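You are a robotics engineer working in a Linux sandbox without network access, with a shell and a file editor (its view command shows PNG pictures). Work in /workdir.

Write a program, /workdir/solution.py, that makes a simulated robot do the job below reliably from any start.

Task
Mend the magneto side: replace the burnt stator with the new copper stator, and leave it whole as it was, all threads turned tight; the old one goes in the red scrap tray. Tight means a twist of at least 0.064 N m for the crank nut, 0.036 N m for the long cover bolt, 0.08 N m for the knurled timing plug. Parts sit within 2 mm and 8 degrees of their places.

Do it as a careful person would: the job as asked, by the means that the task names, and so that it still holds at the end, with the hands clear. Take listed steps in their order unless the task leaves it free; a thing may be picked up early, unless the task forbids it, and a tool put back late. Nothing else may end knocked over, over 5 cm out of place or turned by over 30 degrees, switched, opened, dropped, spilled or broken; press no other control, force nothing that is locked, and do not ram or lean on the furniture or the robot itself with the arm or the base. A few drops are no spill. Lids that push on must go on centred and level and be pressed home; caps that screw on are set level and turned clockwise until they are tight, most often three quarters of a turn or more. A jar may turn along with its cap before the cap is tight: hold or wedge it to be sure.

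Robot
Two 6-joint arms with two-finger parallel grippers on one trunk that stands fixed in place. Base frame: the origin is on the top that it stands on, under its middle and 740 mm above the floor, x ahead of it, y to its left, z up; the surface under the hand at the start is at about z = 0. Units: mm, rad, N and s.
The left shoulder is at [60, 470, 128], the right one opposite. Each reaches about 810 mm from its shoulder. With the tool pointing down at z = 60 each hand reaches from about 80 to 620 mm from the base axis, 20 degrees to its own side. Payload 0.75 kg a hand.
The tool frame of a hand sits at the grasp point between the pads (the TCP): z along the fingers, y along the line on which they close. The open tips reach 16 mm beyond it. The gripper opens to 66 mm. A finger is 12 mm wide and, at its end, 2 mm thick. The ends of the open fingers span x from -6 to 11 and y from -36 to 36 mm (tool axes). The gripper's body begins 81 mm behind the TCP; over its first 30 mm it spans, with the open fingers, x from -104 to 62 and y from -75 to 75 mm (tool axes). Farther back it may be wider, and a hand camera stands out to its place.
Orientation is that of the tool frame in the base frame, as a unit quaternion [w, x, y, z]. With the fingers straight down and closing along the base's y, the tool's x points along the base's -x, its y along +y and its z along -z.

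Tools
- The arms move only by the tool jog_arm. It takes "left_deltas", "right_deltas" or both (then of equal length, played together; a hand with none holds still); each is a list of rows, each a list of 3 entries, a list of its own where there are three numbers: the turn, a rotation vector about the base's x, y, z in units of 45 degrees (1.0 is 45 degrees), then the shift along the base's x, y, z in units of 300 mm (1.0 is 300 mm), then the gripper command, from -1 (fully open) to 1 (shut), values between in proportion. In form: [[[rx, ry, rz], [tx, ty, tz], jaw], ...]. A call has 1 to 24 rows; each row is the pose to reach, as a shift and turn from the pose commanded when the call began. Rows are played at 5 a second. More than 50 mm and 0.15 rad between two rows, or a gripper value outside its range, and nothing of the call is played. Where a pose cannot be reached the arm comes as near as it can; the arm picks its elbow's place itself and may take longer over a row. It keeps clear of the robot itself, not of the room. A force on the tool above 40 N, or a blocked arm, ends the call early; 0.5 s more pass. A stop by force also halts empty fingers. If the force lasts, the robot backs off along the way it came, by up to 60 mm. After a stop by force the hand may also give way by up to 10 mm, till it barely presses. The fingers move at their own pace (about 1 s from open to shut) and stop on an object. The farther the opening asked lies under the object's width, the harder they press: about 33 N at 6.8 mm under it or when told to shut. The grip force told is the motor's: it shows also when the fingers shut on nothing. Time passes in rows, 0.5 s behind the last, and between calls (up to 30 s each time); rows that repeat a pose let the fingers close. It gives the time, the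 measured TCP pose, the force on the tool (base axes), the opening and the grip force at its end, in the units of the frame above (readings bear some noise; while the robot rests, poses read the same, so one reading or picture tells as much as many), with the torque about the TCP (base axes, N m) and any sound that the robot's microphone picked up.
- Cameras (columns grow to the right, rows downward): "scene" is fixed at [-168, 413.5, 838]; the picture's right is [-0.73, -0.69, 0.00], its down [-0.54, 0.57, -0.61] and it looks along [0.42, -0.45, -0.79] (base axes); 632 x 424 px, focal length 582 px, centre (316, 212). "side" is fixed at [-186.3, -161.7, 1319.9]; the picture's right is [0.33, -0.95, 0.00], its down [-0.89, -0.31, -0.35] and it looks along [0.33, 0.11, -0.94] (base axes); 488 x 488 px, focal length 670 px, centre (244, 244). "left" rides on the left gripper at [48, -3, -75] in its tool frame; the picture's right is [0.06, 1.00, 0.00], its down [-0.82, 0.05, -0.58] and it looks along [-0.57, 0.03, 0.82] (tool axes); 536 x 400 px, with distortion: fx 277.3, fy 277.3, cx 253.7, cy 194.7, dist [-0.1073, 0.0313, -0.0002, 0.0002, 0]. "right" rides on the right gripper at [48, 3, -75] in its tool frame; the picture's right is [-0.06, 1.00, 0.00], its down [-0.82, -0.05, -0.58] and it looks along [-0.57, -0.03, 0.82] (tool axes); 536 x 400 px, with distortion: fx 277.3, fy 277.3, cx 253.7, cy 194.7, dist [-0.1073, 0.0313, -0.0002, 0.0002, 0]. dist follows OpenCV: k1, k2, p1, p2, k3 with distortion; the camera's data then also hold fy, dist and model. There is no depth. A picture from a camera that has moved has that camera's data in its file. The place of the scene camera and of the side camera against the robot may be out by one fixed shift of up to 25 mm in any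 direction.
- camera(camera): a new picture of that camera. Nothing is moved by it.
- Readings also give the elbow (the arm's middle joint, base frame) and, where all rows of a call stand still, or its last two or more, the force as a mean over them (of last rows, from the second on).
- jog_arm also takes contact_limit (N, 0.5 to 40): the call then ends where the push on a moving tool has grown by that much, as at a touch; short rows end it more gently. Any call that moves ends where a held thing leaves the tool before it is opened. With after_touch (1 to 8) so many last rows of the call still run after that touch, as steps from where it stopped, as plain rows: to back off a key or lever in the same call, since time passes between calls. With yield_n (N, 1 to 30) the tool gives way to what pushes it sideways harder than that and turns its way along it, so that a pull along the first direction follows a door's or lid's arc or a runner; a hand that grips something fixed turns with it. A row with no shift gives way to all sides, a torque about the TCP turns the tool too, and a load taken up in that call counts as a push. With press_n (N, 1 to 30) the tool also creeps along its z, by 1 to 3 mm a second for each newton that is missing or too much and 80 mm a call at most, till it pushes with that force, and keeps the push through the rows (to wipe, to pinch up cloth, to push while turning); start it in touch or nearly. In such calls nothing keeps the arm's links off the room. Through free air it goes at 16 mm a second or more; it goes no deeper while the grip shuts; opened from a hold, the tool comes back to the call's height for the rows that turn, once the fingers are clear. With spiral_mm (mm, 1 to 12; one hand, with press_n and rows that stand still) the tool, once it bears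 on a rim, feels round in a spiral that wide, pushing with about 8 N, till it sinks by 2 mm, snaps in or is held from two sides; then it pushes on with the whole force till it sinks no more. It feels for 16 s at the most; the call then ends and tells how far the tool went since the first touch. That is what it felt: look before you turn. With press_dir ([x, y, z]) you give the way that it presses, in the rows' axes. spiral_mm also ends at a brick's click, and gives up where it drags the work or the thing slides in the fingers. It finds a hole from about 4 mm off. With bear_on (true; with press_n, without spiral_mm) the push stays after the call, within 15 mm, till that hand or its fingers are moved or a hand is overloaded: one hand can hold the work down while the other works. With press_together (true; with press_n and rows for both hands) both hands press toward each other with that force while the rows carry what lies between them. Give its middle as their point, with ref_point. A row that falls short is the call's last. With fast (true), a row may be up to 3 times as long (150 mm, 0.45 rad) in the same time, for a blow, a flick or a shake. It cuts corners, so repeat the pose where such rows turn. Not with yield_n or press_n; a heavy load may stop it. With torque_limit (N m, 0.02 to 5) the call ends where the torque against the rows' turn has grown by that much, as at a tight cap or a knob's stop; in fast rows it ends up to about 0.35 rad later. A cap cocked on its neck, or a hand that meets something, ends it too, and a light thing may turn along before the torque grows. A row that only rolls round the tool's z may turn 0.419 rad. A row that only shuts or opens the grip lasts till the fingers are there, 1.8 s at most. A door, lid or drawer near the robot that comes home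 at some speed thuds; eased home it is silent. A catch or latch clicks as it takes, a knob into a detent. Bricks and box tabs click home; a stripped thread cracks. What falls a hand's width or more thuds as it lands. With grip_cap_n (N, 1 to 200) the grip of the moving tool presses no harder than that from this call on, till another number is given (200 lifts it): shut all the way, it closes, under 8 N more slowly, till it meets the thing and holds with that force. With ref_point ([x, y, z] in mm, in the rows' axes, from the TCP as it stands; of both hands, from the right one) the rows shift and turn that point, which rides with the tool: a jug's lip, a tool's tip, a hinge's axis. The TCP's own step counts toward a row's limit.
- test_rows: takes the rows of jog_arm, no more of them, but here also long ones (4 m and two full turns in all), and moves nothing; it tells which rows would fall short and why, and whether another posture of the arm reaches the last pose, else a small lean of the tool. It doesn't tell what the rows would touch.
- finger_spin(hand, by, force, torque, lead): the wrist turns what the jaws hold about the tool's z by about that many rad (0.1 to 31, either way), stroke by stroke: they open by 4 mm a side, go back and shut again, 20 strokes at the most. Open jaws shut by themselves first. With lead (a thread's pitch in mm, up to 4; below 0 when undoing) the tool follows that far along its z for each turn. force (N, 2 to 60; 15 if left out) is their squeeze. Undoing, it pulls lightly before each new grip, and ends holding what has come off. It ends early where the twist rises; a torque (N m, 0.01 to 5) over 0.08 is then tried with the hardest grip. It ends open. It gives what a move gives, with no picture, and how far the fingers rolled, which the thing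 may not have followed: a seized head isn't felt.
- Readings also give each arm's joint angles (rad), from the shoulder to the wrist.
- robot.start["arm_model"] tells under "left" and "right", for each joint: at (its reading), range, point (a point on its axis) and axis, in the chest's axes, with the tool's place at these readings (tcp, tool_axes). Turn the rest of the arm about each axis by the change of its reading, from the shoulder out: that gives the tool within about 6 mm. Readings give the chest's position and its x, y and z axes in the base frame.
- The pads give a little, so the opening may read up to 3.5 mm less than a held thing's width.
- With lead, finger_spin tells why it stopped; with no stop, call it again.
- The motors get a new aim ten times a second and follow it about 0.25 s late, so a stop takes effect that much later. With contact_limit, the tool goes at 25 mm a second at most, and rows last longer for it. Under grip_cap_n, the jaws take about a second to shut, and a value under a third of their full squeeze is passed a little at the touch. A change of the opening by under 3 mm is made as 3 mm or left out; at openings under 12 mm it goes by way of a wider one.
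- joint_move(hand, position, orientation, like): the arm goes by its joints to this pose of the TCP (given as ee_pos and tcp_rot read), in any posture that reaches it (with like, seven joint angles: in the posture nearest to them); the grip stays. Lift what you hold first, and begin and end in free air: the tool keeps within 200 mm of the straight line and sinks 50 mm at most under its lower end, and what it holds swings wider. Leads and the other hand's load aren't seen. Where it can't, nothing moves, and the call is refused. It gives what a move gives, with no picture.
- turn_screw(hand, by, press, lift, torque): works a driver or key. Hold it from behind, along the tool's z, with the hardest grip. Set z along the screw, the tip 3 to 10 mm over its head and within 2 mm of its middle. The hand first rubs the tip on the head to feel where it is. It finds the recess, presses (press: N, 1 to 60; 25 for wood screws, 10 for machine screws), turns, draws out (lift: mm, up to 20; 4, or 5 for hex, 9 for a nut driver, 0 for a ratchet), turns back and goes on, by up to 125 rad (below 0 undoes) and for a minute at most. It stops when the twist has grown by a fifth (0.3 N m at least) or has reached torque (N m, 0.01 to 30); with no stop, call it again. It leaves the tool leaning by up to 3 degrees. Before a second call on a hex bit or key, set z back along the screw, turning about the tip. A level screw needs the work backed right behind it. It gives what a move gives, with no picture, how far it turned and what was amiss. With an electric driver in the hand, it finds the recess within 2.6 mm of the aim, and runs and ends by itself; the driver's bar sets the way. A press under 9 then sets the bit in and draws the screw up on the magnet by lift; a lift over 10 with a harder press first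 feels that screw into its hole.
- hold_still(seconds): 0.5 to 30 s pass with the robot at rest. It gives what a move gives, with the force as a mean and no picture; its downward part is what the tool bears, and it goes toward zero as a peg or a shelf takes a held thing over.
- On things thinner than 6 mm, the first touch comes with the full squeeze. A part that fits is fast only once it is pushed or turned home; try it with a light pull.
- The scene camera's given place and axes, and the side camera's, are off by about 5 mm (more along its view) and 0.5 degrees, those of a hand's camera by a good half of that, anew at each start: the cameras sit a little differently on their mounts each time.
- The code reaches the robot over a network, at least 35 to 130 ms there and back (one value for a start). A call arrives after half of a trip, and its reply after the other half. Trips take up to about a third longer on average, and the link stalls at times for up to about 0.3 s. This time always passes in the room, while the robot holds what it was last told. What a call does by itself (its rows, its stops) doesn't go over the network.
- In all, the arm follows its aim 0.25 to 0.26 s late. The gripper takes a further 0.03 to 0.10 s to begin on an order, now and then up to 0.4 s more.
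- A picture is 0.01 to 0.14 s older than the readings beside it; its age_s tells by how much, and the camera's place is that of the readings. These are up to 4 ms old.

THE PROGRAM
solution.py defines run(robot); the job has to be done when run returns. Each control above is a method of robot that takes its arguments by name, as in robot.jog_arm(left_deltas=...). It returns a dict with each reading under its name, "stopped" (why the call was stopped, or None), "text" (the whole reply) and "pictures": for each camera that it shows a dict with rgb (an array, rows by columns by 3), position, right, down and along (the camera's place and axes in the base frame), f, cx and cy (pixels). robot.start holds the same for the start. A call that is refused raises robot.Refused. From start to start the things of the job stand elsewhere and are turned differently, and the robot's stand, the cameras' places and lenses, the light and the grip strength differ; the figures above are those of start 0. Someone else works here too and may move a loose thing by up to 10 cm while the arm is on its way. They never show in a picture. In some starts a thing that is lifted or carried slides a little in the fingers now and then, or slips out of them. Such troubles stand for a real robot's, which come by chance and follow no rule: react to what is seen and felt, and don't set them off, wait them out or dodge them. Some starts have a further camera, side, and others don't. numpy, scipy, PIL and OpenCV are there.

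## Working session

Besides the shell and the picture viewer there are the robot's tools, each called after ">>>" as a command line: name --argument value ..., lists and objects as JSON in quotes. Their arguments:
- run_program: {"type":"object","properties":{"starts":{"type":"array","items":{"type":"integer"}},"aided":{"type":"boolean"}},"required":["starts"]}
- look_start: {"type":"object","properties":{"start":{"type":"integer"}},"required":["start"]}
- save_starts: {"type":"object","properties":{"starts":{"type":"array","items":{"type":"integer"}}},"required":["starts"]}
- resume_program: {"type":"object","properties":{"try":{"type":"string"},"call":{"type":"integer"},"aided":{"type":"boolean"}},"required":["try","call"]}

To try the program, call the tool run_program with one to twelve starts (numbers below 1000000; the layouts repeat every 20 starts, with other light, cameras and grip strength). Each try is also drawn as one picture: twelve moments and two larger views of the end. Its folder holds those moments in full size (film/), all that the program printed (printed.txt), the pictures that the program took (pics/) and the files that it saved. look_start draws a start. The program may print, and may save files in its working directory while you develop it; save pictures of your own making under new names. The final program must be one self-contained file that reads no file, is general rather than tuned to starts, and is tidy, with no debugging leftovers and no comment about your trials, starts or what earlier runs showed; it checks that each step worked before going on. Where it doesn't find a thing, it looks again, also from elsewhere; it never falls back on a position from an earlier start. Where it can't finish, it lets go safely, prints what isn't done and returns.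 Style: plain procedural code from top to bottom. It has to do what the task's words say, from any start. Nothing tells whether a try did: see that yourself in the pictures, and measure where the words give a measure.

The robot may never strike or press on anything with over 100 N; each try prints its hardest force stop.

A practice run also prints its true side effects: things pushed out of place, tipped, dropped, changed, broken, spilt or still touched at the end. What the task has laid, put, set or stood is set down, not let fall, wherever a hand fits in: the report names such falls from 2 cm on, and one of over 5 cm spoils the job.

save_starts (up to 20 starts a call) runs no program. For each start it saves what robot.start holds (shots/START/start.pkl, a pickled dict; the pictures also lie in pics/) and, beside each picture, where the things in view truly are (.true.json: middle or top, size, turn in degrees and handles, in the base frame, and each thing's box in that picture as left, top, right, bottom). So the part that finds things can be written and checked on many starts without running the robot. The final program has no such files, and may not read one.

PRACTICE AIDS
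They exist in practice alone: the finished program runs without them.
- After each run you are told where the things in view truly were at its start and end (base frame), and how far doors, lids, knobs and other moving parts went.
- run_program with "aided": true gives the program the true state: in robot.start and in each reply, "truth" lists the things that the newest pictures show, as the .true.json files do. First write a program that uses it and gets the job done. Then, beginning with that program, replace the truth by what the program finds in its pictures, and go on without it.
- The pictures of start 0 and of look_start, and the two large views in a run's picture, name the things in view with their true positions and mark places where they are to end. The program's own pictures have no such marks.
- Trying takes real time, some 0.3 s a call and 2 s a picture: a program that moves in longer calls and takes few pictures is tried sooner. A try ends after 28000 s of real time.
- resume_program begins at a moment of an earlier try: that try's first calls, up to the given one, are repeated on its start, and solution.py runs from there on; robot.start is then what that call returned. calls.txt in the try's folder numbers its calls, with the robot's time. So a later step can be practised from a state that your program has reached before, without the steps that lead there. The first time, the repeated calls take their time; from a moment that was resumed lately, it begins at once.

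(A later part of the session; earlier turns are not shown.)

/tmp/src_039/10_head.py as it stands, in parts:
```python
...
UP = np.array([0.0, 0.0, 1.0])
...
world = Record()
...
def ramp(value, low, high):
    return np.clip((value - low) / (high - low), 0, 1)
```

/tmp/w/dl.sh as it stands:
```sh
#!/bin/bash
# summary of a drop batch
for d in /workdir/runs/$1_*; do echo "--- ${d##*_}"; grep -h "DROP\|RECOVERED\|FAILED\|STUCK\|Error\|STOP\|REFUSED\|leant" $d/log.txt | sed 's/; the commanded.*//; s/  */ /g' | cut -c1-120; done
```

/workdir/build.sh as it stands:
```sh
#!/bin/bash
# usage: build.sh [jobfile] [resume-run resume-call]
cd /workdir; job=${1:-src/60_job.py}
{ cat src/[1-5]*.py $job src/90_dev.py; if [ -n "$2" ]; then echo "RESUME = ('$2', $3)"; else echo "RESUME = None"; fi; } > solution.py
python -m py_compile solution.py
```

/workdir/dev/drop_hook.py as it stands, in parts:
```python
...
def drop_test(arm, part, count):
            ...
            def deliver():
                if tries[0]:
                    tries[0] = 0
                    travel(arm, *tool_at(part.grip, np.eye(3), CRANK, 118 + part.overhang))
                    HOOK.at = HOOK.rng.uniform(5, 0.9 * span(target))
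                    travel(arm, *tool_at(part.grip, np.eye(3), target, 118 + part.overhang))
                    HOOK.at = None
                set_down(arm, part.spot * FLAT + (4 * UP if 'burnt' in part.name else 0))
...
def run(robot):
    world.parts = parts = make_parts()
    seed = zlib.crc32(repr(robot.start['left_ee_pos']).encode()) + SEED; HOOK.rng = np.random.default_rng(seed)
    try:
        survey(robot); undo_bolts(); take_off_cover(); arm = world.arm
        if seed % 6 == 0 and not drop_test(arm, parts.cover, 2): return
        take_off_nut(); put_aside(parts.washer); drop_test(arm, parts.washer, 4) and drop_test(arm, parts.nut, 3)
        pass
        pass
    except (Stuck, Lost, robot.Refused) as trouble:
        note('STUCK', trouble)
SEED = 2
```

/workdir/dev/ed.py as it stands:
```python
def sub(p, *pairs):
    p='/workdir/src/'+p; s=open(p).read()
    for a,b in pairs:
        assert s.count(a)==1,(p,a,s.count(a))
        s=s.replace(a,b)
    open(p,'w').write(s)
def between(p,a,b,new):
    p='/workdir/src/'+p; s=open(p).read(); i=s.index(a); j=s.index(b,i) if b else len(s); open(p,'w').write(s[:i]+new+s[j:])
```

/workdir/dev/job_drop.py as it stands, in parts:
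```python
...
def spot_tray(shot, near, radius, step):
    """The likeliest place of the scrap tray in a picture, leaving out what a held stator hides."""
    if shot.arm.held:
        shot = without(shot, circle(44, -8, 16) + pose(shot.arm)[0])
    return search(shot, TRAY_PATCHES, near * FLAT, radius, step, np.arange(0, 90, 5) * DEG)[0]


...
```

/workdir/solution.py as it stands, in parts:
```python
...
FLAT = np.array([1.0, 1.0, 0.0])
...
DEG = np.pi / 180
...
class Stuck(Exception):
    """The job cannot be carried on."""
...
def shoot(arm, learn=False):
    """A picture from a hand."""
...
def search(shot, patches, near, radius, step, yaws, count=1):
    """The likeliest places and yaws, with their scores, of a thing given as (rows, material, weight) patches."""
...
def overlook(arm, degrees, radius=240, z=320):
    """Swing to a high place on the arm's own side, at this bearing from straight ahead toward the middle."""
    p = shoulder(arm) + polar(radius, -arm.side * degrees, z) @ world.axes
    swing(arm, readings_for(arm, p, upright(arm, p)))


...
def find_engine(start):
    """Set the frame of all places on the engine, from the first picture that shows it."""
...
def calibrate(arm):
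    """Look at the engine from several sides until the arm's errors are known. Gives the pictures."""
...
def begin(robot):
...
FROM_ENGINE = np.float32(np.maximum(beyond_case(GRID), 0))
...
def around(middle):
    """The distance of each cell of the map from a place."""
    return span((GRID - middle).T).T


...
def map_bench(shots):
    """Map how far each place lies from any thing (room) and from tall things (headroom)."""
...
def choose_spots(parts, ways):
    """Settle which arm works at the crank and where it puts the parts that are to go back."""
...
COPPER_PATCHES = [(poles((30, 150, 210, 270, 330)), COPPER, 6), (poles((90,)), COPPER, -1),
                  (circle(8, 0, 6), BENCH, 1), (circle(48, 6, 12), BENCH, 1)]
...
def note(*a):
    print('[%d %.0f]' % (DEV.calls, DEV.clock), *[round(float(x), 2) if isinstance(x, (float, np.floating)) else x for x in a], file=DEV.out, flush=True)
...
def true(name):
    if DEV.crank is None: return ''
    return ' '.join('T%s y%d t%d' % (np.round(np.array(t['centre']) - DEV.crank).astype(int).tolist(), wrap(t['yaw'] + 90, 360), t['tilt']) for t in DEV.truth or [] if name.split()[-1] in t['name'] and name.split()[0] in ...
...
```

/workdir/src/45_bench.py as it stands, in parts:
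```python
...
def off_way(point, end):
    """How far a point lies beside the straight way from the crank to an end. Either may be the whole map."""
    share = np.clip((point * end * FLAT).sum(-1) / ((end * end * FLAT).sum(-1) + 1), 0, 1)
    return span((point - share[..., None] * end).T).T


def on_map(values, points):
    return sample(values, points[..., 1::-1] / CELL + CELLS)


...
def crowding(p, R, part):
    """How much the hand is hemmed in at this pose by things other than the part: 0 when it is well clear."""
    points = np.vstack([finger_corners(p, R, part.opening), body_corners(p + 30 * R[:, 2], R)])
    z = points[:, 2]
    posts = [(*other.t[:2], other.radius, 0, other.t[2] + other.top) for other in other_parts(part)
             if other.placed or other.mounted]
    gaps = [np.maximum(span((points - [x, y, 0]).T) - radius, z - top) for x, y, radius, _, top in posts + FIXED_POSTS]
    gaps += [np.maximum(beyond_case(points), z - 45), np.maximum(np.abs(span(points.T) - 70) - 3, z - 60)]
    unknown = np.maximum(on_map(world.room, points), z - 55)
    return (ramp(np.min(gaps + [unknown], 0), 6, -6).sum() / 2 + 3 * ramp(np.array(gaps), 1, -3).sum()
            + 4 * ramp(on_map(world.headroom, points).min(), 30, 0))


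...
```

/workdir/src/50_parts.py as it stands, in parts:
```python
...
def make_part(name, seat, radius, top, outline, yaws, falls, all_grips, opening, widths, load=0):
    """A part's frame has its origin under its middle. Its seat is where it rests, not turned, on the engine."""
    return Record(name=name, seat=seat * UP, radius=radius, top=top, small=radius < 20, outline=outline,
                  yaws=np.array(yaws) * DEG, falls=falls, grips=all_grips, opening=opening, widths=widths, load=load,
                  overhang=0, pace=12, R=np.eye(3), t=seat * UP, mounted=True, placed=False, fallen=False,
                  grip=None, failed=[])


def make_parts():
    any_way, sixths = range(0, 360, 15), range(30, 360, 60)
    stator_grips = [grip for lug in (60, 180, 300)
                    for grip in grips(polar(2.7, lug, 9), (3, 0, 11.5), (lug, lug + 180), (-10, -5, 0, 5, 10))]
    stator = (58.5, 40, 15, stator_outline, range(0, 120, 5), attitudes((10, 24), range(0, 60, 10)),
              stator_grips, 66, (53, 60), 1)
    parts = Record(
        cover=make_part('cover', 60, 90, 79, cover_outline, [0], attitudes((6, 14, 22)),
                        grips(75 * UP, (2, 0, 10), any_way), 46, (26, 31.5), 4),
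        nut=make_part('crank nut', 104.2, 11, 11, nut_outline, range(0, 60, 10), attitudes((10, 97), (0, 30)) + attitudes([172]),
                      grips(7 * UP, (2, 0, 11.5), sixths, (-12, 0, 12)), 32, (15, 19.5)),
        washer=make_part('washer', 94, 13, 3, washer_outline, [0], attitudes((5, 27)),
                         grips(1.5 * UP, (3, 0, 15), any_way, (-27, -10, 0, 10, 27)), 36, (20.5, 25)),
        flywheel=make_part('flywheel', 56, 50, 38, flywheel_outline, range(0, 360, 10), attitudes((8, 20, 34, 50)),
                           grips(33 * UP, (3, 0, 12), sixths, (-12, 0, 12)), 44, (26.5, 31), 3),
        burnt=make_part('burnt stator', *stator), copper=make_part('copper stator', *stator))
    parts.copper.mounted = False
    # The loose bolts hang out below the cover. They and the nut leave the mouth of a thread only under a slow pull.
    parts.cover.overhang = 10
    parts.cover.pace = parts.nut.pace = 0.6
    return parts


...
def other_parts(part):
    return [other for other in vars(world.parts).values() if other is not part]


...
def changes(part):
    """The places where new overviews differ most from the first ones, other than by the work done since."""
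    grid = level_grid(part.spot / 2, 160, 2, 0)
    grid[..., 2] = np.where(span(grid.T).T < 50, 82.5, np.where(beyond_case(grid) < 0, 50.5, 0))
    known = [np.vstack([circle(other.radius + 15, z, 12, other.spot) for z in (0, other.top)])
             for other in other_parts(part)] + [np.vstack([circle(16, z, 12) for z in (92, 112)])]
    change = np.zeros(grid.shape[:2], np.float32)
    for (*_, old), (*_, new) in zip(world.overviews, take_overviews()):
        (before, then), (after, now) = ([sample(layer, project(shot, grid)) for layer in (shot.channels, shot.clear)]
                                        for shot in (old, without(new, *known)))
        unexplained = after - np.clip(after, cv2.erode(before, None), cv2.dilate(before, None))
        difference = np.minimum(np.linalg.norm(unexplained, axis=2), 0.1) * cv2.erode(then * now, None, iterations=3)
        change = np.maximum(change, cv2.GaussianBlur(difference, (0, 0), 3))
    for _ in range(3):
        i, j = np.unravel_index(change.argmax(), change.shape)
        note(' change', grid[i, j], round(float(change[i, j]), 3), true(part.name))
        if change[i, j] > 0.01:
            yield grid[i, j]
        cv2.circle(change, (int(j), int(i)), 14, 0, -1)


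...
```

```bash
cd /workdir; for s in 202 207; do echo == $s; grep -n "DROP" runs/043_start$s/log.txt | tail -1; n=$(grep -n "DROP" runs/043_start$s/log.txt | tail -1 | cut -d: -f1); tail -n +$n runs/043_start$s/log.txt | grep -v " guess.*False\|sight" | cut -c1-190 | head -40; done | head -80
```

```text
== 202
88:[541 905] DROP washer [-66.02  61.13 136.35] T[-14, 22, 85] y13 t7
[541 905] DROP washer [-66.02  61.13 136.35] T[-14, 22, 85] y13 t7
[542 906] LOST the washer left the fingers [-66.03  61.18 136.59] T[-14, 22, 85] y13 t7
[571 966]  change [  5. 301.   0.] 0.1 T[-14, 22, 85] y13 t7
[579 985]  change [ 33. 299.   0.] 0.1 T[-14, 22, 85] y13 t7
[588 1005]  change [113. 289.   0.] 0.09 
[634 1084] shut flywheel 28.7 [ -1.29  -2.16 103.42] T[0, 0, 75] y1 t1
[638 1090] lifted flywheel [ -1.41  -2.   159.41] T[1, 1, 131] y1 t1
[647 1103] down flywheel 0.5 T[-235, 157, 19] y1 t0
[665 1138]  guess washer [57.35  2.92 54.97] -89.9 t 22 0.64 0.64 36 True
[665 1138] found washer [57.35  2.92 54.97] -89.9 t 22 
[665 1138]  grip [ 0.38  0.01 -0.93] 90 1.0
[669 1144]  again [-0.01 -0.67  1.41] -90.1 t 25 0.32 0.32
[682 1170]  guess washer [62.08 50.02 56.76] 46.9 t 18 0.7 0.7 39 True
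[682 1170] found washer [62.08 50.02 56.76] 46.9 t 18 
[682 1170]  grip [ 0.19  0.15 -0.97] -90 0.8
[686 1178]  again [-0.88 -0.38  0.85] 46.9 t 19 0.45 0.45
[719 1238] FAILED washer the washer was not found 
== 207
66:[465 778] DROP washer [   3.85 -135.85  133.82] T[5, -89, 52] y108 t0
[465 778] DROP washer [   3.85 -135.85  133.82] T[5, -89, 52] y108 t0
[466 779] LOST the washer left the fingers [   3.85 -135.85  133.82] T[5, -89, 52] y108 t0
[496 840]  change [  6.5 -90.   50.5] 0.09 T[5, -89, 52] y108 t0
[499 846]  guess washer [  5.26 -89.42  51.84] -120.0 t 4 0.84 0.84 47 True
[499 846]  guess washer [  5.04 -89.64  55.63] -1.3 t 33 0.84 0.84 47 True
[499 846] found washer [  5.26 -89.42  51.84] -120.0 t 4 T[5, -89, 52] y108 t0
[499 846]  grip [ 0.05 -0.04 -1.  ] -180 1.0
[503 851]  again [-0.28 -0.21 -0.01] -120.1 t 4 0.88 0.88
[506 854]  again [-0.34  0.38 -1.09] -120.1 t 2 0.87 0.87
[511 864] shut washer 27.1 [  8.05 -85.73  66.47] T[7, -89, 52] y115 t0
[540 924]  change [-317.5  118.     0. ] 0.1 T[7, -89, 52] y115 t0
[542 931] right hand out of reach, approached as far as the arm can: row 3 (row 3: the arm would meet the robot's body; short by 6.0 mm and 0.035 rad)
[545 933] right hand out of reach, approached as far as the arm can: row 1 (row 1: the arm would meet the robot's body; short by 23.0 mm and 0.087 rad)
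[547 933]  guess washer [-313.35  109.72    1.07] 74.7 t 6 0.73 0.73 41 True
[547 933]  guess washer [-312.72  105.7     5.  ] 58.7 t 9 0.71 0.71 40 True
[547 933] found washer [-313.35  109.72    1.07] 74.7 t 6 
[547 933]  grip [-0.18  0.14 -0.97] -105 4.3
[548 935] right hand out of reach, approached as far as the arm can: row 1 (row 1: the arm would meet the robot's body; short by 14.0 mm and 0.105 rad)
[550 936]  again [-1.28 -0.1  -0.41] 74.7 t 5 0.57 0.57
[551 936] right hand out of reach, approached as far as the arm can: row 1 (row 1: the arm would meet the robot's body; short by 19.0 mm and 0.087 rad)
[554 939] right hand out of reach, approached as far as the arm can: row 1 (row 1: the arm would meet the robot's body; short by 33.0 mm and 0.035 rad)
[557 941] right hand out of reach, approached as far as the arm can: row 1 (row 1: the arm would meet the robot's body; short by 13.0 mm and 0.087 rad)
[560 943] right hand out of reach, approached as far as the arm can: row 1 (row 1: the arm would meet the robot's body; short by 14.0 mm and 0.07 rad)
[581 989]  change [-317.5  118.     0. ] 0.1 T[7, -89, 52] y115 t0
[583 995] right hand out of reach, approached as far as the arm can: row 3 (row 3: the arm would meet the robot's body; short by 6.0 mm and 0.035 rad)
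[586 997] right hand out of reach, approached as far as the arm can: row 1 (row 1: the arm would meet the robot's body; short by 21.0 mm and 0.087 rad)
[589 999] right hand out of reach, approached as far as the arm can: row 1 (row 1: the arm would meet the robot's body; short by 8.0 mm and 0.105 rad)
[591 1000]  change [-317.5  148.     0. ] 0.1 
[592 1001] right hand out of reach, approached as far as the arm can: row 1 (row 1: the arm would meet the robot's body; short by 30.0 mm and 0.087 rad)
[595 1002] right hand out of reach, approached as far as the arm can: row 1 (row 1: the arm would meet the robot's body; short by 13.0 mm and 0.087 rad)
[598 1004] right hand out of reach, approached as far as the arm can: row 1 (row 1: the arm would meet the robot's body; short by 9.0 mm and 0.105 rad)
[600 1005]  change [-317.5    6.     0. ] 0.1 
[601 1006] right hand out of reach, approached as far as the arm can: row 1 (row 1: the arm would meet the robot's body; short by 29.0 mm and 0.14 rad)
[604 1008] right hand out of reach, approached as far as the arm can: row 1 (row 1: the arm would meet the robot's body; short by 7.0 mm and 0.105 rad)
[607 1009] right hand out of reach, approached as far as the arm can: row 1 (row 1: the arm would meet the robot's body; short by 6.0 mm and 0.105 rad)
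[615 1023] right hand out of reach, approached as far as the arm can: row 5 (row 5: the arm would meet the robot's body; short by 21.0 mm and 0.035 rad)
[619 1029] right hand out of reach, approached as far as the arm can: row 3 (row 3: the arm would meet the robot's body; short by 37.0 mm and 0.07 rad)
[620 1029] REFUSED joint_move it found no way there; nothing moved
[623 1032] right hand out of reach, approached as far as the arm can: row 1 (row 1: the arm would meet the robot's body; short by 41.0 mm and 0.07 rad)
[626 1034] right hand out of reach, approached as far as the arm can: row 1 (row 1: the arm would meet the robot's body; short by 35.0 mm and 0.052 rad)
```

```bash
cd /workdir; cat dev/ed.py; cat > /tmp/w/e1.py <<'EOF'
exec(open('/workdir/dev/ed.py').read())
sub('45_bench.py',
("""    posts = [(*other.t[:2], other.radius, 0, other.t[2] + other.top) for other in other_parts(part)
             if other.placed or other.mounted]
""","""    posts = [(*other.t[:2], radius, 0, other.t[2] + top) for other in other_parts(part)
             if other.placed or other.mounted for radius, top in other.tiers]
"""))
sub('50_parts.py',
("""                  overhang=0, pace=12, R=np.eye(3), t=seat * UP, mounted=True, placed=False, fallen=False,
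                  grip=None, failed=[])""","""                  tiers=[(radius, top)], overhang=0, pace=12, R=np.eye(3), t=seat * UP,
                  mounted=True, placed=False, fallen=False, grip=None, failed=[])"""),
("""    parts.copper.mounted = False
""","""    parts.copper.mounted = False
    parts.flywheel.tiers = [(50, 21), (14, 38)]
"""),
("""    for _ in range(3):
        i, j = np.unravel_index(change.argmax(), change.shape)""",
"""    change *= ramp(off_way(grid, part.spot), 240, 40) * ramp(on_map(world.headroom, grid), 30, 60)
    for _ in range(4):
        i, j = np.unravel_index(change.argmax(), change.shape)"""))
EOF
python /tmp/w/e1.py; cat /tmp/w/tb.py | head -30
```

```text
def sub(p, *pairs):
    p='/workdir/src/'+p; s=open(p).read()
    for a,b in pairs:
        assert s.count(a)==1,(p,a,s.count(a))
        s=s.replace(a,b)
    open(p,'w').write(s)
def between(p,a,b,new):
    p='/workdir/src/'+p; s=open(p).read(); i=s.index(a); j=s.index(b,i) if b else len(s); open(p,'w').write(s[:i]+new+s[j:])
import os,sys,traceback; os.environ['OMP_NUM_THREADS']='1'
import numpy as np
run=sys.argv[1]
G = {}; exec(compile(open(f'/workdir/runs/{run}/solution.py').read(), run, 'exec'), G)
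G['DEV'].out=open('/dev/null','w')
def init(self,*a):
    Exception.__init__(self,*a)
    fr=[f for f in traceback.extract_stack()[-8:-1]]
    f=sys._getframe(1)
    print(run,G['DEV'].calls,a,[x.name for x in fr], np.round(f.f_locals.get('p',0)), np.round(f.f_locals['R'][:,2],2) if 'R' in f.f_locals else '')
G['Stuck'].__init__=init
try: G['real_run'](G['DevRobot'](None,(run,10**6)))
except G['DevEnd']: pass
```

```bash
cd /workdir; cat src/60_job.py dev/drop_hook.py > dev/job_drop.py; ./build.sh dev/job_drop.py; cat > /tmp/w/rp.py <<'EOF'
import os,sys,traceback; os.environ['OMP_NUM_THREADS']='1'
import numpy as np
run=sys.argv[1]
G = {}; exec(compile(open('/workdir/solution.py').read(), run, 'exec'), G)
G['DEV'].out=sys.stdout
try: G['real_run'](G['DevRobot'](None,(run,10**6)))
except G['DevEnd']: pass
except RuntimeError as e: print(e)
EOF
(python /tmp/w/rp.py 043_start202 | grep "DROP\| change\|replay\|found" | tail -8) & (python /tmp/w/rp.py 043_start207 | grep "DROP\| change\|replay\|found" | tail -8); wait
```

```text
[419 722] found washer [ -44.57 -211.24   -3.72] -0.5 t 0 T[-43, -212, 2] y124 t180
[447 756] found washer [   6.89 -239.42   -1.88] -0.0 t 0 T[8, -239, 2] y125 t180
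[465 778] DROP washer [   3.85 -135.85  133.82] T[5, -89, 52] y108 t0
[496 840]  change [  6.5 -90.   50.5] 0.09 T[5, -89, 52] y108 t0
[499 846] found washer [  5.26 -89.42  51.84] -120.0 t 4 T[5, -89, 52] y108 t0
[540 924]  change [  8.5 -90.   50.5] 0.09 T[7, -89, 52] y115 t0
[550 936]  change [ -27.5 -156.    50.5] 0.06 
replay differs at 553: camera for jog_arm
[326 570] found cover [ 59.58 189.09  17.6 ] -59.1 t 13 T[71, 189, 50] y-59 t13
[352 612] found cover [226.48 203.67   2.39] -0.9 t 0 T[225, 212, 34] y-1 t0
[375 645] DROP cover [199.31 199.16 219.81] T[179, 177, 34] y6 t0
[382 652] found cover [181.76 168.99   1.74] 6.1 t 0 T[179, 177, 34] y6 t0
[521 880] found washer [-131.3   128.59   -3.1 ] 0.0 t 0 T[-131, 129, 2] y-1 t0
[541 905] DROP washer [-66.02  61.13 136.35] T[-14, 22, 85] y13 t7
[571 966]  change [-19.   27.   82.5] 0.08 T[-14, 22, 85] y13 t7
replay differs at 573: camera for jog_arm
```

```bash
cd /workdir; cat > /tmp/w/e2.py <<'EOF'
exec(open('/workdir/dev/ed.py').read())
between('60_job.py', 'def survey(robot):', '    world.tray = parts.burnt.spot', '''def look_round(shots):
    """Add pictures from all over the bench to these, until they show the tray and the new stator. Gives their places."""
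    yaws = np.arange(0, 360, 10) * DEG
    for radius in (240, 300, 360):
        for arm in world.arms:
            for degrees in (70, 35, -30, 0):
                overlook(arm, degrees, radius)
                shots.append(shoot(arm, True))
        map_bench(shots)
        tray = max((spot_tray(shot, shot.t, 280, 4) for shot in shots), key=lambda guess: guess.score)
        copper = max((search(shot, COPPER_PATCHES, shot.t * FLAT, 280, 4, yaws)[0] for shot in shots),
                     key=lambda guess: guess.score)
        note('tray', tray.t, tray.score, 'copper', copper.t, copper.score, true('red tray'), true('copper'))
        if tray.score > 0.4 and copper.score > 0.25:
            return tray.t, copper.t
    raise Stuck('the scrap tray or the copper stator was not found')


def survey(robot):
    """Calibrate the arms, map the bench, find the tray and the new stator and choose places for the parts."""
    begin(robot)
    find_engine(robot.start)
    for arm in world.arms:
        overlook(arm, 0)
    shots, parts = [], world.parts
    for arm in world.arms:
        shots += calibrate(arm)
        overlook(arm, 0)
    tray, copper = look_round(shots)
''')
between('60_job.py', '    world.tray = parts.burnt.spot', '    world.room = np.float32(empty)', '''    world.tray = parts.burnt.spot = tray
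    parts.copper.t = parts.copper.spot = copper
    parts.copper.placed = True
    world.room = np.minimum(world.room, around(tray) - 75)
    empty = np.where(around(copper) < 90, np.minimum(FROM_ENGINE, world.headroom), world.room)
    world.room = np.minimum(world.room, around(copper) - 45)
    choose_spots([parts.washer, parts.nut, parts.flywheel, parts.cover], [tray, copper])
''')
EOF
python /tmp/w/e2.py; sed -i 's/^SEED = 2/SEED = 3/; s/if seed % 6 == 0 and/if seed % 60 == 0 and/' dev/drop_hook.py; sed -i 's/HOOK.at = HOOK.rng.uniform(5, 0.9 \* span(target))/HOOK.at = HOOK.rng.uniform(5, 110)/; s/parts.washer, 4) and drop_test(arm, parts.nut, 3)/parts.washer, 3) and drop_test(arm, parts.nut, 2)/' dev/drop_hook.py; cat src/60_job.py dev/drop_hook.py > dev/job_drop.py; ./build.sh dev/job_drop.py; grep -n "HOOK.at = HOOK\|SEED" solution.py
```

```text
1903:                    HOOK.at = HOOK.rng.uniform(5, 110)
1920:    seed = zlib.crc32(repr(robot.start['left_ee_pos']).encode()) + SEED; HOOK.rng = np.random.default_rng(seed)
1929:SEED = 3
```

>>> run_program --starts '[200,202,203,205,207,210]' --aided true

```text
start 200: the program ran to its end; ended at 1033 s after 591 calls; force stops 0; side effects: none; picture: runs/044_start200/film.png
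truly, at the start (base frame, mm): small sprocket middle [270.0, -72.0, 69.0], turned -90.0 degrees; domed magneto cover middle [244.0, 69.0, 94.0], turned -90.0 degrees; neutral switch middle [200.0, -65.0, 64.0], turned -90.0 degrees; copper stator middle [178.0, -263.0, 8.0], turned -18.0 degrees; sprocket collar middle [270.0, -72.0, 81.0], turned -90.0 degrees; long cover bolt middle [316.0, 22.0, 88.0], turned -90.0 degrees; long cover bolt middle [242.0, 140.0, 88.0], turned -90.0 degrees; long cover bolt middle [177.0, 18.0, 88.0], turned -90.0 degrees; knurled timing plug middle [245.0, 60.0, 130.0], turned -90.0 degrees; mag scrap top [314.0, 249.0, 4.0], turned -108.0 degrees; red scrap tray middle [314.0, 249.0, 11.0], turned -108.0 degrees; leaflet middle [530.0, -85.0, 133.0], turned -80.0 degrees
truly, at the end (base frame, mm): small sprocket middle [270.0, -72.0, 69.0], turned -90.0 degrees; domed magneto cover middle [244.0, 68.0, 94.0], turned -90.0 degrees; neutral switch middle [200.0, -65.0, 64.0], turned -90.0 degrees; copper stator middle [178.0, -263.0, 8.0], turned -18.0 degrees; sprocket collar middle [270.0, -72.0, 81.0], turned -90.0 degrees; long cover bolt middle [316.0, 22.0, 93.0], turned 149.0 degrees; long cover bolt middle [242.0, 140.0, 93.0], turned 113.0 degrees; long cover bolt middle [72.0, 66.0, 11.0], turned 159.0 degrees; knurled timing plug middle [245.0, 59.0, 130.0], turned -89.0 degrees; mag scrap top [317.0, 269.0, 4.0], turned -119.0 degrees; red scrap tray middle [317.0, 269.0, 11.0], turned -119.0 degrees; leaflet middle [530.0, -85.0, 133.0], turned -80.0 degrees

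start 202: the program ran to its end; ended at 1119 s after 689 calls; force stops 1, the hardest at 60 N; side effects: none; picture: runs/044_start202/film.png
truly, at the start (base frame, mm): small sprocket middle [220.0, -122.0, 69.0], turned -90.0 degrees; domed magneto cover middle [194.0, 19.0, 94.0], turned -90.0 degrees; neutral switch middle [150.0, -115.0, 64.0], turned -90.0 degrees; copper stator middle [107.0, -226.0, 8.0], turned 70.0 degrees; sprocket collar middle [220.0, -122.0, 81.0], turned -90.0 degrees; long cover bolt middle [266.0, -27.0, 88.0], turned -90.0 degrees; long cover bolt middle [192.0, 90.0, 88.0], turned -90.0 degrees; long cover bolt middle [127.0, -32.0, 88.0], turned -90.0 degrees; knurled timing plug middle [195.0, 10.0, 130.0], turned -90.0 degrees; mag scrap top [226.0, 229.0, 4.0], turned -86.0 degrees; leaflet middle [446.0, -118.0, 133.0], turned -87.0 degrees; red scrap tray middle [226.0, 229.0, 11.0], turned -86.0 degrees
truly, at the end (base frame, mm): small flywheel middle [195.0, 10.0, 75.0], turned -90.0 degrees; thick washer middle [128.0, 102.0, 2.0], turned -177.0 degrees; small sprocket middle [220.0, -122.0, 69.0], turned -90.0 degrees; hollow dowel middle [125.0, 51.0, 60.0], turned -90.0 degrees; domed magneto cover middle [419.0, 218.0, 34.0], turned -90.0 degrees; oil seal middle [220.0, -122.0, 55.0], turned -90.0 degrees; neutral switch middle [150.0, -115.0, 64.0], turned -90.0 degrees; copper stator middle [107.0, -226.0, 8.0], turned 70.0 degrees; pick-up coil middle [253.0, 10.0, 64.0], turned -90.0 degrees; sprocket collar middle [220.0, -122.0, 81.0], turned -90.0 degrees; crank nut middle [89.0, 206.0, 6.0], turned 48.0 degrees; long cover bolt middle [491.0, 173.0, 37.0], turned 100.0 degrees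; long cover bolt middle [417.0, 290.0, 37.0], turned 79.0 degrees; long cover bolt middle [352.0, 168.0, 37.0], turned -104.0 degrees; knurled timing plug middle [420.0, 209.0, 70.0], turned -90.0 degrees; mag scrap top [226.0, 229.0, 4.0], turned -86.0 degrees

start 203: the program ran to its end; ended at 1587 s after 983 calls; force stops 0; side effects: none; picture: runs/044_start203/film.png
truly, at the start (base frame, mm): small sprocket middle [270.0, -172.0, 69.0], turned -90.0 degrees; domed magneto cover middle [244.0, -31.0, 94.0], turned -90.0 degrees; neutral switch middle [200.0, -165.0, 64.0], turned -90.0 degrees; copper stator middle [111.0, -219.0, 8.0], turned -3.0 degrees; sprocket collar middle [270.0, -172.0, 81.0], turned -90.0 degrees; long cover bolt middle [316.0, -78.0, 88.0], turned -90.0 degrees; long cover bolt middle [242.0, 40.0, 88.0], turned -90.0 degrees; long cover bolt middle [177.0, -82.0, 88.0], turned -90.0 degrees; knurled timing plug middle [245.0, -40.0, 130.0], turned -90.0 degrees; mag scrap top [278.0, 171.0, 4.0], turned -60.0 degrees; red scrap tray middle [278.0, 171.0, 11.0], turned -60.0 degrees; leaflet middle [545.0, -41.0, 133.0], turned -84.0 degrees
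truly, at the end (base frame, mm): small flywheel middle [245.0, -40.0, 75.0], turned -94.0 degrees; thick washer middle [355.0, -255.0, 2.0], turned -78.0 degrees; small sprocket middle [270.0, -172.0, 69.0], turned -90.0 degrees; hollow dowel middle [309.0, 10.0, 60.0], turned -90.0 degrees; hollow dowel middle [175.0, 0.0, 60.0], turned -90.0 degrees; domed magneto cover middle [459.0, -362.0, 34.0], turned -90.0 degrees; neutral switch middle [200.0, -165.0, 64.0], turned -90.0 degrees; copper stator middle [111.0, -219.0, 8.0], turned -3.0 degrees; pick-up coil middle [303.0, -40.0, 64.0], turned -90.0 degrees; sprocket collar middle [270.0, -172.0, 81.0], turned -90.0 degrees; crank nut middle [250.0, -280.0, 6.0], turned 129.0 degrees; long cover bolt middle [531.0, -409.0, 37.0], turned 90.0 degrees; long cover bolt middle [457.0, -291.0, 37.0], turned 86.0 degrees; long cover bolt middle [392.0, -414.0, 37.0], turned 107.0 degrees; knurled timing plug middle [460.0, -371.0, 70.0], turned -90.0 degrees; mag scrap top [278.0, 171.0, 4.0], turned -60.0 degrees

start 205: the program ran to its end; ended at 1949 s after 1213 calls; force stops 0; side effects: none; picture: runs/044_start205/film.png
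truly, at the start (base frame, mm): small sprocket middle [270.0, -72.0, 69.0], turned -90.0 degrees; domed magneto cover middle [244.0, 69.0, 94.0], turned -90.0 degrees; neutral switch middle [200.0, -65.0, 64.0], turned -90.0 degrees; copper stator middle [102.0, -146.0, 8.0], turned 169.0 degrees; sprocket collar middle [270.0, -72.0, 81.0], turned -90.0 degrees; long cover bolt middle [316.0, 22.0, 88.0], turned -90.0 degrees; long cover bolt middle [242.0, 140.0, 88.0], turned -90.0 degrees; long cover bolt middle [177.0, 18.0, 88.0], turned -90.0 degrees; knurled timing plug middle [245.0, 60.0, 130.0], turned -90.0 degrees; mag scrap top [214.0, 325.0, 4.0], turned -75.0 degrees; leaflet middle [459.0, 62.0, 133.0], turned -93.0 degrees; red scrap tray middle [214.0, 325.0, 11.0], turned -75.0 degrees
truly, at the end (base frame, mm):

start 207: the program ran to its end; ended at 1554 s after 896 calls; force stops 1, the hardest at 43 N; side effects: none; picture: runs/044_start207/film.png
truly, at the start (base frame, mm): small sprocket middle [220.0, -172.0, 69.0], turned -90.0 degrees; domed magneto cover middle [194.0, -31.0, 94.0], turned -90.0 degrees; neutral switch middle [150.0, -165.0, 64.0], turned -90.0 degrees; copper stator middle [25.0, -202.0, 8.0], turned -13.0 degrees; sprocket collar middle [220.0, -172.0, 81.0], turned -90.0 degrees; long cover bolt middle [266.0, -77.0, 88.0], turned -90.0 degrees; long cover bolt middle [192.0, 40.0, 88.0], turned -90.0 degrees; long cover bolt middle [127.0, -82.0, 88.0], turned -90.0 degrees; knurled timing plug middle [195.0, -40.0, 130.0], turned -90.0 degrees; mag scrap top [225.0, 133.0, 4.0], turned -171.0 degrees; red scrap tray middle [225.0, 133.0, 11.0], turned -171.0 degrees; leaflet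 middle [494.0, -103.0, 133.0], turned -91.0 degrees
truly, at the end (base frame, mm): small flywheel middle [293.0, -517.0, 19.0], turned -90.0 degrees; thick washer middle [213.0, -90.0, 52.0], turned -105.0 degrees; small sprocket middle [220.0, -172.0, 69.0], turned -90.0 degrees; hollow dowel middle [259.0, 10.0, 60.0], turned -90.0 degrees; hollow dowel middle [125.0, 0.0, 60.0], turned -90.0 degrees; domed magneto cover middle [483.0, -420.0, 34.0], turned -90.0 degrees; oil seal middle [195.0, -40.0, 55.0], turned -90.0 degrees; neutral switch middle [150.0, -165.0, 64.0], turned -90.0 degrees; copper stator middle [25.0, -202.0, 8.0], turned -13.0 degrees; pick-up coil middle [253.0, -40.0, 64.0], turned -90.0 degrees; sprocket collar middle [220.0, -172.0, 81.0], turned -90.0 degrees; crank nut middle [333.0, -394.0, 6.0], turned -91.0 degrees; long cover bolt middle [554.0, -467.0, 37.0], turned 99.0 degrees; long cover bolt middle [480.0, -350.0, 37.0], turned 78.0 degrees; long cover bolt middle [416.0, -472.0, 37.0], turned 116.0 degrees; knurled timing plug middle [484.0, -429.0, 70.0], turned -90.0 degrees

start 210: the program ran to its end; ended at 1763 s after 1034 calls; force stops 0; side effects: none; picture: runs/044_start210/film.png
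truly, at the start (base frame, mm): small sprocket middle [270.0, -172.0, 69.0], turned -90.0 degrees; domed magneto cover middle [244.0, -31.0, 94.0], turned -90.0 degrees; neutral switch middle [200.0, -165.0, 64.0], turned -90.0 degrees; copper stator middle [198.0, -254.0, 9.0], turned 174.0 degrees; sprocket collar middle [270.0, -172.0, 81.0], turned -90.0 degrees; long cover bolt middle [316.0, -78.0, 88.0], turned -90.0 degrees; long cover bolt middle [242.0, 40.0, 88.0], turned -90.0 degrees; long cover bolt middle [177.0, -82.0, 88.0], turned -90.0 degrees; knurled timing plug middle [245.0, -40.0, 130.0], turned -90.0 degrees; mag scrap top [165.0, 220.0, 4.0], turned -85.0 degrees; leaflet middle [501.0, -140.0, 133.0], turned -102.0 degrees; red scrap tray middle [165.0, 220.0, 11.0], turned -85.0 degrees
truly, at the end (base frame, mm):
```

```bash
cd /workdir; /tmp/w/dl.sh 044 | head -70; echo; grep -v "sight\| guess.*False" runs/044_start200/log.txt | cut -c1-200 | head -40
```

```text
--- start200
[294 519] DROP cover [ 64.82 96.7 220.76] T[-57, 147, 64] y-43 t23
[328 581] RECOVERED cover T[260, 278, 34] y0 t0
[349 608] DROP cover [ 26.56 39.06 222.78] T[0, 8, 94] y0 t0
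[371 648] STOP stopped in row 6 (left hand): the held thing left the tool
[394 688] STOP stopped in row 11 (left hand): the held thing left the tool
[413 722] STOP stopped in row 20 (left hand): the held thing left the tool
[435 761] STOP stopped in row 9 (left hand): the held thing left the tool
[457 799] STOP stopped in row 4 (left hand): the held thing left the tool
[478 837] STOP stopped in row 12 (left hand): the held thing left the tool
[497 870] STOP stopped in row 18 (left hand): the held thing left the tool
[522 915] STOP stopped in row 15 (left hand): the held thing left the tool
[541 951] STOP stopped in row 18 (left hand): the held thing left the tool
[566 992] STOP stopped in row 18 (left hand): the held thing left the tool
[585 1026] STOP stopped in row 18 (left hand): the held thing left the tool
[589 1031] FAILED cover the cover could not be moved T[-1, 8, 94] y0 t0
--- start202
[425 739] DROP washer [-85.67 82.71 135.58] T[-67, 92, 2] y-87 t0
[685 1114] STOP stopped in row 3 (left hand): the force on the tool passed its limit at 60 N (the readings are from afte
[687 1116] FAILED washer the washer could not be moved T[-67, 92, 2] y-87 t0
--- start203
[382 655] DROP washer [ 34.88 -59.56 133.72] T[-34, 22, 84] y-17 t180
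[533 899] RECOVERED washer T[109, -215, 2] y-164 t180
[556 928] DROP washer [ 32.39 -58.87 132.49] T[11, -30, 85] y-160 t175
[656 1071] RECOVERED washer 
[681 1102] DROP washer [ 48.38 -89.18 133.98] T[8, -39, 84] y70 t0
[736 1194] RECOVERED washer T[110, -215, 2] y12 t0
[756 1219] DROP crank nut [ 4.22 -100.39 133.35] T[-4, -32, 89] y54 t173
[907 1471] RECOVERED crank nut T[4, -240, 6] y-180 t0
[929 1497] DROP crank nut [ 3.29 -102.46 135.78] T[1, -36, 88] y-175 t0
[983 1587] RECOVERED crank nut T[5, -240, 6] y-141 t0
--- start205
[389 658] DROP washer [-104.45 110.34 134.33] T[-58, 65, 52] y-5 t0
[669 1119] RECOVERED washer T[-123, 128, 2] y-36 t0
[689 1143] DROP washer [-40.6 43.38 134.23] T[0, 0, 96] y-27 t0
[716 1176] RECOVERED washer T[-124, 135, 2] y-29 t0
[739 1203] DROP washer [-81.44 86.78 134.22] T[-55, 14, 57] y103 t153
[901 1456] RECOVERED washer T[-124, 135, 2] y158 t180
[955 1521] DROP crank nut [-96.57 35.71 136.4 ] T[-31, 48, 60] y-53 t90
[1211 1947] FAILED crank nut the crank nut was not found 
--- start207
[388 682] DROP washer [ 3.59 -134.31 133.76] T[2, -55, 52] y-10 t0
[701 1248] STOP stopped in row 3 (right hand): the force on the tool passed its limit at 43 N (the readings are from aft
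[894 1551] FAILED washer the washer could not be moved T[18, -50, 52] y-15 t0
--- start210
[380 678] DROP washer [-94.11 -36.68 134.45] T[-26, 6, 85] y49 t7
[567 983] RECOVERED washer T[-155, -65, 2] y116 t180
[646 1084] DROP washer [-90.08 -37.17 135.98] T[-26, -51, 57] y-102 t153
[1032 1760] FAILED washer the washer could not be moved 

[18 24] fingers left 7 [0.02 0.02 0.9 ] [0.03 0.03 0.11]
[33 46] fingers right 6 [ 0.08  0.12 -0.91] [0.02 0.02 0.06]
[50 64] tray [ 68.7  187.36   0.  ] 0.99 copper [ -64.94 -323.88    0.  ] 0.7 T[69, 189, 11] y-18 t0 T[-67, -323, 8] y72 t0
[50 64] spots left -10.65 washer [-160.   80.] flywheel [-105.  180.] cover [260. 270.] crank nut [-240.   80.]
[102 169] pull cover bolt 7.7 7.7 8.8 T[71, -38, 88] y0 t0 T[-3, 79, 101] y-179 t0 T[-68, -42, 88] y0 t0
[164 286] pull cover bolt 7.7 7.1 8.8 T[71, -38, 88] y0 t0 T[-3, 80, 94] y-179 t0 T[-68, -43, 101] y166 t0
[228 405] pull cover bolt 7.7 10.5 8.8 T[71, -38, 106] y-177 t1 T[-3, 80, 94] y-179 t0 T[-68, -42, 94] y166 t0
[240 421] shut cover 27.8 [  1.55  -1.44 144.05] T[-1, 9, 94] y0 t0
[244 431] lifted cover [  2.23  -2.37 214.28] T[0, 8, 164] y0 t0
[253 445] down cover 0.0 T[259, 278, 34] y0 t0
[279 499]  guess cover [260.7  269.38   0.9 ] 0.4 t 0 0.88 0.88 74 True
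[279 499] found cover [260.7  269.38   0.9 ] 0.4 t 0 T[259, 278, 34] y0 t0
[279 499]  grip [-0. -0. -1.] 75 0.0
[282 502]  again [ 0.2   0.14 -0.13] 0.1 t 0 0.95 0.73
[285 505]  again [-0.37  0.19 -0.03] 0.1 t 0 0.95 0.65
[287 507] shut cover 27.8 [262.54 269.3   84.94] T[259, 278, 34] y0 t0
[288 507]  hold cover [-0.28 -0.14 -0.47] [-0.   -0.01 -0.  ] 0.96 0.51 T[259, 278, 34] y0 t0
[294 519] DROP cover [ 64.82  96.7  220.76] T[-57, 147, 64] y-43 t23
[295 519] LOST the cover left the fingers [ 64.8   95.98 221.37] T[-57, 147, 64] y-43 t23
[303 537]  guess cover [-53.58 129.03  34.57] -41.4 t 23 0.95 0.92 55 True
[303 537]  guess cover [-53.59 129.05  34.55] -41.4 t 23 0.95 0.9 55 True
[303 537] found cover [-53.58 129.03  34.57] -41.4 t 23 T[-57, 147, 64] y-43 t23
[303 537]  grip [ 0.22 -0.32 -0.92] 19 0.0
[307 553]  again [-0.6   1.18 -0.57] -41.5 t 23 0.89 0.68
[312 559]  again [-0.49  0.29 -0.43] -41.2 t 23 0.97 0.67
[315 562] shut cover 28.6 [-73.34 155.64 112.17] T[-57, 147, 64] y-43 t23
[316 562]  hold cover [-0.76 -0.06 -0.36] [ 0.05 -0.34  0.3 ] 1.0 0.54 T[-57, 147, 64] y-43 t23
[325 578] down cover 0.6 T[260, 278, 34] y0 t0
[328 581] RECOVERED cover T[260, 278, 34] y0 t0
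[332 585]  guess cover [261.81 269.4    0.87] -0.0 t 0 0.92 0.92 77 True
[332 585] found cover [261.81 269.4    0.87] -0.0 t 0 T[260, 278, 34] y0 t0
[332 585]  grip [-0. -0. -1.] 75 0.0
[335 589]  again [-0.12  0.18 -0.13] 0.1 t 0 0.91 0.69
[338 592]  again [-0.3   0.05 -0.1 ] -0.1 t 0 0.95 0.65
[342 597] shut cover 27.8 [263.5  269.51  86.26] T[260, 278, 34] y0 t0
[343 597]  hold cover [ 0.08 -0.09  0.33] [-0.  -0.  -0.1] 0.96 0.54 T[260, 278, 34] y0 t0
[349 608] DROP cover [ 26.56  39.06 222.78] T[0, 8, 94] y0 t0
[350 608] LOST the cover left the fingers [ 27.02  38.38 224.28] T[0, 8, 94] y0 t0
[356 616]  guess cover [ 0.5   1.24 61.81] -0.0 t 1 0.83 0.73 52 True
[356 616]  guess cover [ 0.56  1.2  61.76] 0.0 t 1 0.83 0.73 52 True
```

```bash
cd /workdir; grep -v "sight\| guess.*False" runs/044_start200/log.txt | cut -c1-200 | sed -n 41,62p; echo; n=$(grep -n "DROP" runs/044_start202/log.txt | tail -1 | cut -d: -f1); tail -n +$n runs/044_start202/log.txt | grep -v " guess\|sight" | cut -c1-150 | head -60
```

```text
[356 616] found cover [ 0.5   1.24 61.81] -0.0 t 1 T[0, 8, 94] y0 t0
[356 616]  grip [ 0.    0.01 -1.  ] 30 0.0
[358 624]  again [-0.19 -1.55 -1.68] -0.1 t 0 0.91 0.7
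[362 628]  again [0.18 0.04 0.06] 0.2 t 0 0.93 0.63
[366 634] shut cover 28.6 [  2.    -2.26 144.53] T[0, 8, 94] y0 t0
[367 634]  hold cover [ 0.43 -0.21 -0.5 ] [0.06 0.05 0.3 ] 0.89 0.48 T[0, 8, 94] y0 t0
[371 648] STOP stopped in row 6 (left hand): the held thing left the tool; the commanded pose is now the measured one
[372 648] LOST the cover left the fingers [  2.19  -5.03 175.61] T[-2, 8, 94] y0 t0
[378 654]  guess cover [-0.65 -0.49 60.11] -0.4 t 1 0.79 0.79 66 True
[378 654]  guess cover [-0.64 -0.49 60.08] -0.4 t 0 0.79 0.79 66 True
[378 654] found cover [-0.65 -0.49 60.11] -0.4 t 1 T[-2, 8, 94] y0 t0
[378 654]  grip [ 0.01 -0.01 -1.  ] 30 0.0
[380 663]  again [-0.35  0.14 -0.18] -0.4 t 0 0.88 0.67
[383 665]  again [-0.07  0.38  0.29] 0.0 t 0 0.82 0.56
[389 673] shut cover 28.6 [  0.44  -1.64 145.09] T[-2, 8, 94] y0 t0
[390 673]  hold cover [-0.5   0.11  0.17] [-0.11 -0.2   0.4 ] 0.89 0.48 T[-2, 8, 94] y0 t0
[394 688] STOP stopped in row 11 (left hand): the held thing left the tool; the commanded pose is now the measured one
[395 689] LOST the cover left the fingers [  1.32  -4.71 180.81] T[-1, 9, 94] y0 t0
[401 695]  guess cover [ 0.62  0.72 59.91] -0.2 t 0 0.89 0.89 75 True
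[401 695]  guess cover [ 0.62  0.72 59.9 ] -0.3 t 0 0.89 0.89 75 True
[401 695] found cover [ 0.62  0.72 59.91] -0.2 t 0 T[-1, 9, 94] y0 t0
[401 695]  grip [ 0.01 -0.   -1.  ] 30 0.0

[425 739] DROP washer [-85.67  82.71 135.58] T[-67, 92, 2] y-87 t0
[426 740] LOST the washer left the fingers [-85.66  82.6  135.52] T[-67, 92, 2] y-87 t0
[433 747] found washer [-67.7   91.49  -2.34] 0.0 t 0 T[-67, 92, 2] y-87 t0
[433 747]  grip [ 0.12 -0.12 -0.98] -135 3.0
[436 754]  again [1.38 2.12 0.81] 0.0 t 0 0.73 0.73
[441 763] found washer [-67.5   91.28  -2.01] 0.0 t 0 T[-67, 92, 2] y-87 t0
[441 763]  grip [ 0.09 -0.15 -0.98] 30 3.6
[443 766]  again [ 2.34  0.14 -0.  ] 0.0 t 0 0.89 0.89
[451 775]  again [0.32 0.   0.52] 0.0 t 0 0.77 0.77
[483 820] found washer [-67.89  91.31  -1.4 ] 0.0 t 0 T[-67, 92, 2] y-87 t0
[483 820]  grip [ 0.12 -0.12 -0.98] -135 2.9
[487 829]  again [1.56 2.28 0.12] 0.0 t 0 0.82 0.82
[495 838]  again [0.19 0.06 0.14] 0.0 t 0 0.59 0.59
[500 847] found washer [-67.78  91.23  -1.95] 0.0 t 0 T[-67, 92, 2] y-87 t0
[500 847]  grip [ 0.09 -0.15 -0.98] 30 3.6
[502 850]  again [2.23 0.08 0.36] 0.0 t 0 0.88 0.88
[511 862]  again [0.54 0.4  0.48] 0.0 t 0 0.91 0.91
[543 906] found washer [-67.63  90.82  -2.57] -0.0 t 0 T[-67, 92, 2] y-87 t0
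[543 906]  grip [ 0.12 -0.12 -0.98] -135 3.0
[547 914]  again [1.28 2.6  1.23] -0.0 t 0 0.8 0.8
[552 920]  again [ 0.21 -0.   -0.46] -0.0 t 0 0.66 0.66
[557 929] found washer [-67.67  91.63  -1.14] 0.0 t 0 T[-67, 92, 2] y-87 t0
[557 929]  grip [ 0.12 -0.12 -0.98] 45 4.3
[559 932]  again [ 2.37  0.3  -0.12] 0.0 t 0 0.89 0.89
[567 942]  again [ 0.58  0.   -0.17] 0.0 t 0 0.73 0.73
[571 947] found washer [-67.45  91.34  -2.25] 0.0 t 0 T[-67, 92, 2] y-87 t0
[571 947]  grip [ 0.09 -0.15 -0.98] -150 5.2
[574 954]  again [1.12 1.93 0.9 ] 0.0 t 0 0.77 0.77
[580 961]  again [0.4  0.34 0.17] -0.0 t 0 0.64 0.64
[585 971] found washer [-67.46  90.75  -2.49] -0.0 t 0 T[-67, 92, 2] y-87 t0
[585 971]  grip [ 0.09 -0.15 -0.98] 30 4.0
[587 974]  again [2.23 0.63 0.32] -0.0 t 0 0.91 0.91
[590 976]  again [0.38 0.24 1.12] 0.0 t 0 0.77 0.77
[622 1021] found washer [-67.7   90.87  -1.08] 0.0 t 0 T[-67, 92, 2] y-87 t0
[622 1021]  grip [ 0.12 -0.12 -0.98] 45 4.8
[624 1024]  again [ 2.51  0.94 -0.33] 0.0 t 0 0.89 0.89
[639 1044]  again [0.19 0.13 0.4 ] 0.0 t 0 0.8 0.8
[670 1087] found washer [-67.69  90.67  -2.66] -3.7 t 0 T[-67, 92, 2] y-87 t0
[670 1087]  grip [-0.  0. -1.] -139 6.4
[674 1096]  again [0.73 3.21 0.15] -3.7 t 0 0.35 0.35
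[680 1107] found washer [-67.51  90.48  -3.63] -0.2 t 0 T[-67, 92, 2] y-87 t0
[680 1107]  grip [-0.  0. -1.] 0 16.3
[683 1111]  again [1.24 1.06 1.31] -0.2 t 0 0.95 0.95
[685 1114] STOP stopped in row 3 (left hand): the force on the tool passed its limit at 60 N (the readings are from after the 
[687 1116] FAILED washer the washer could not be moved T[-67, 92, 2] y-87 t0
```

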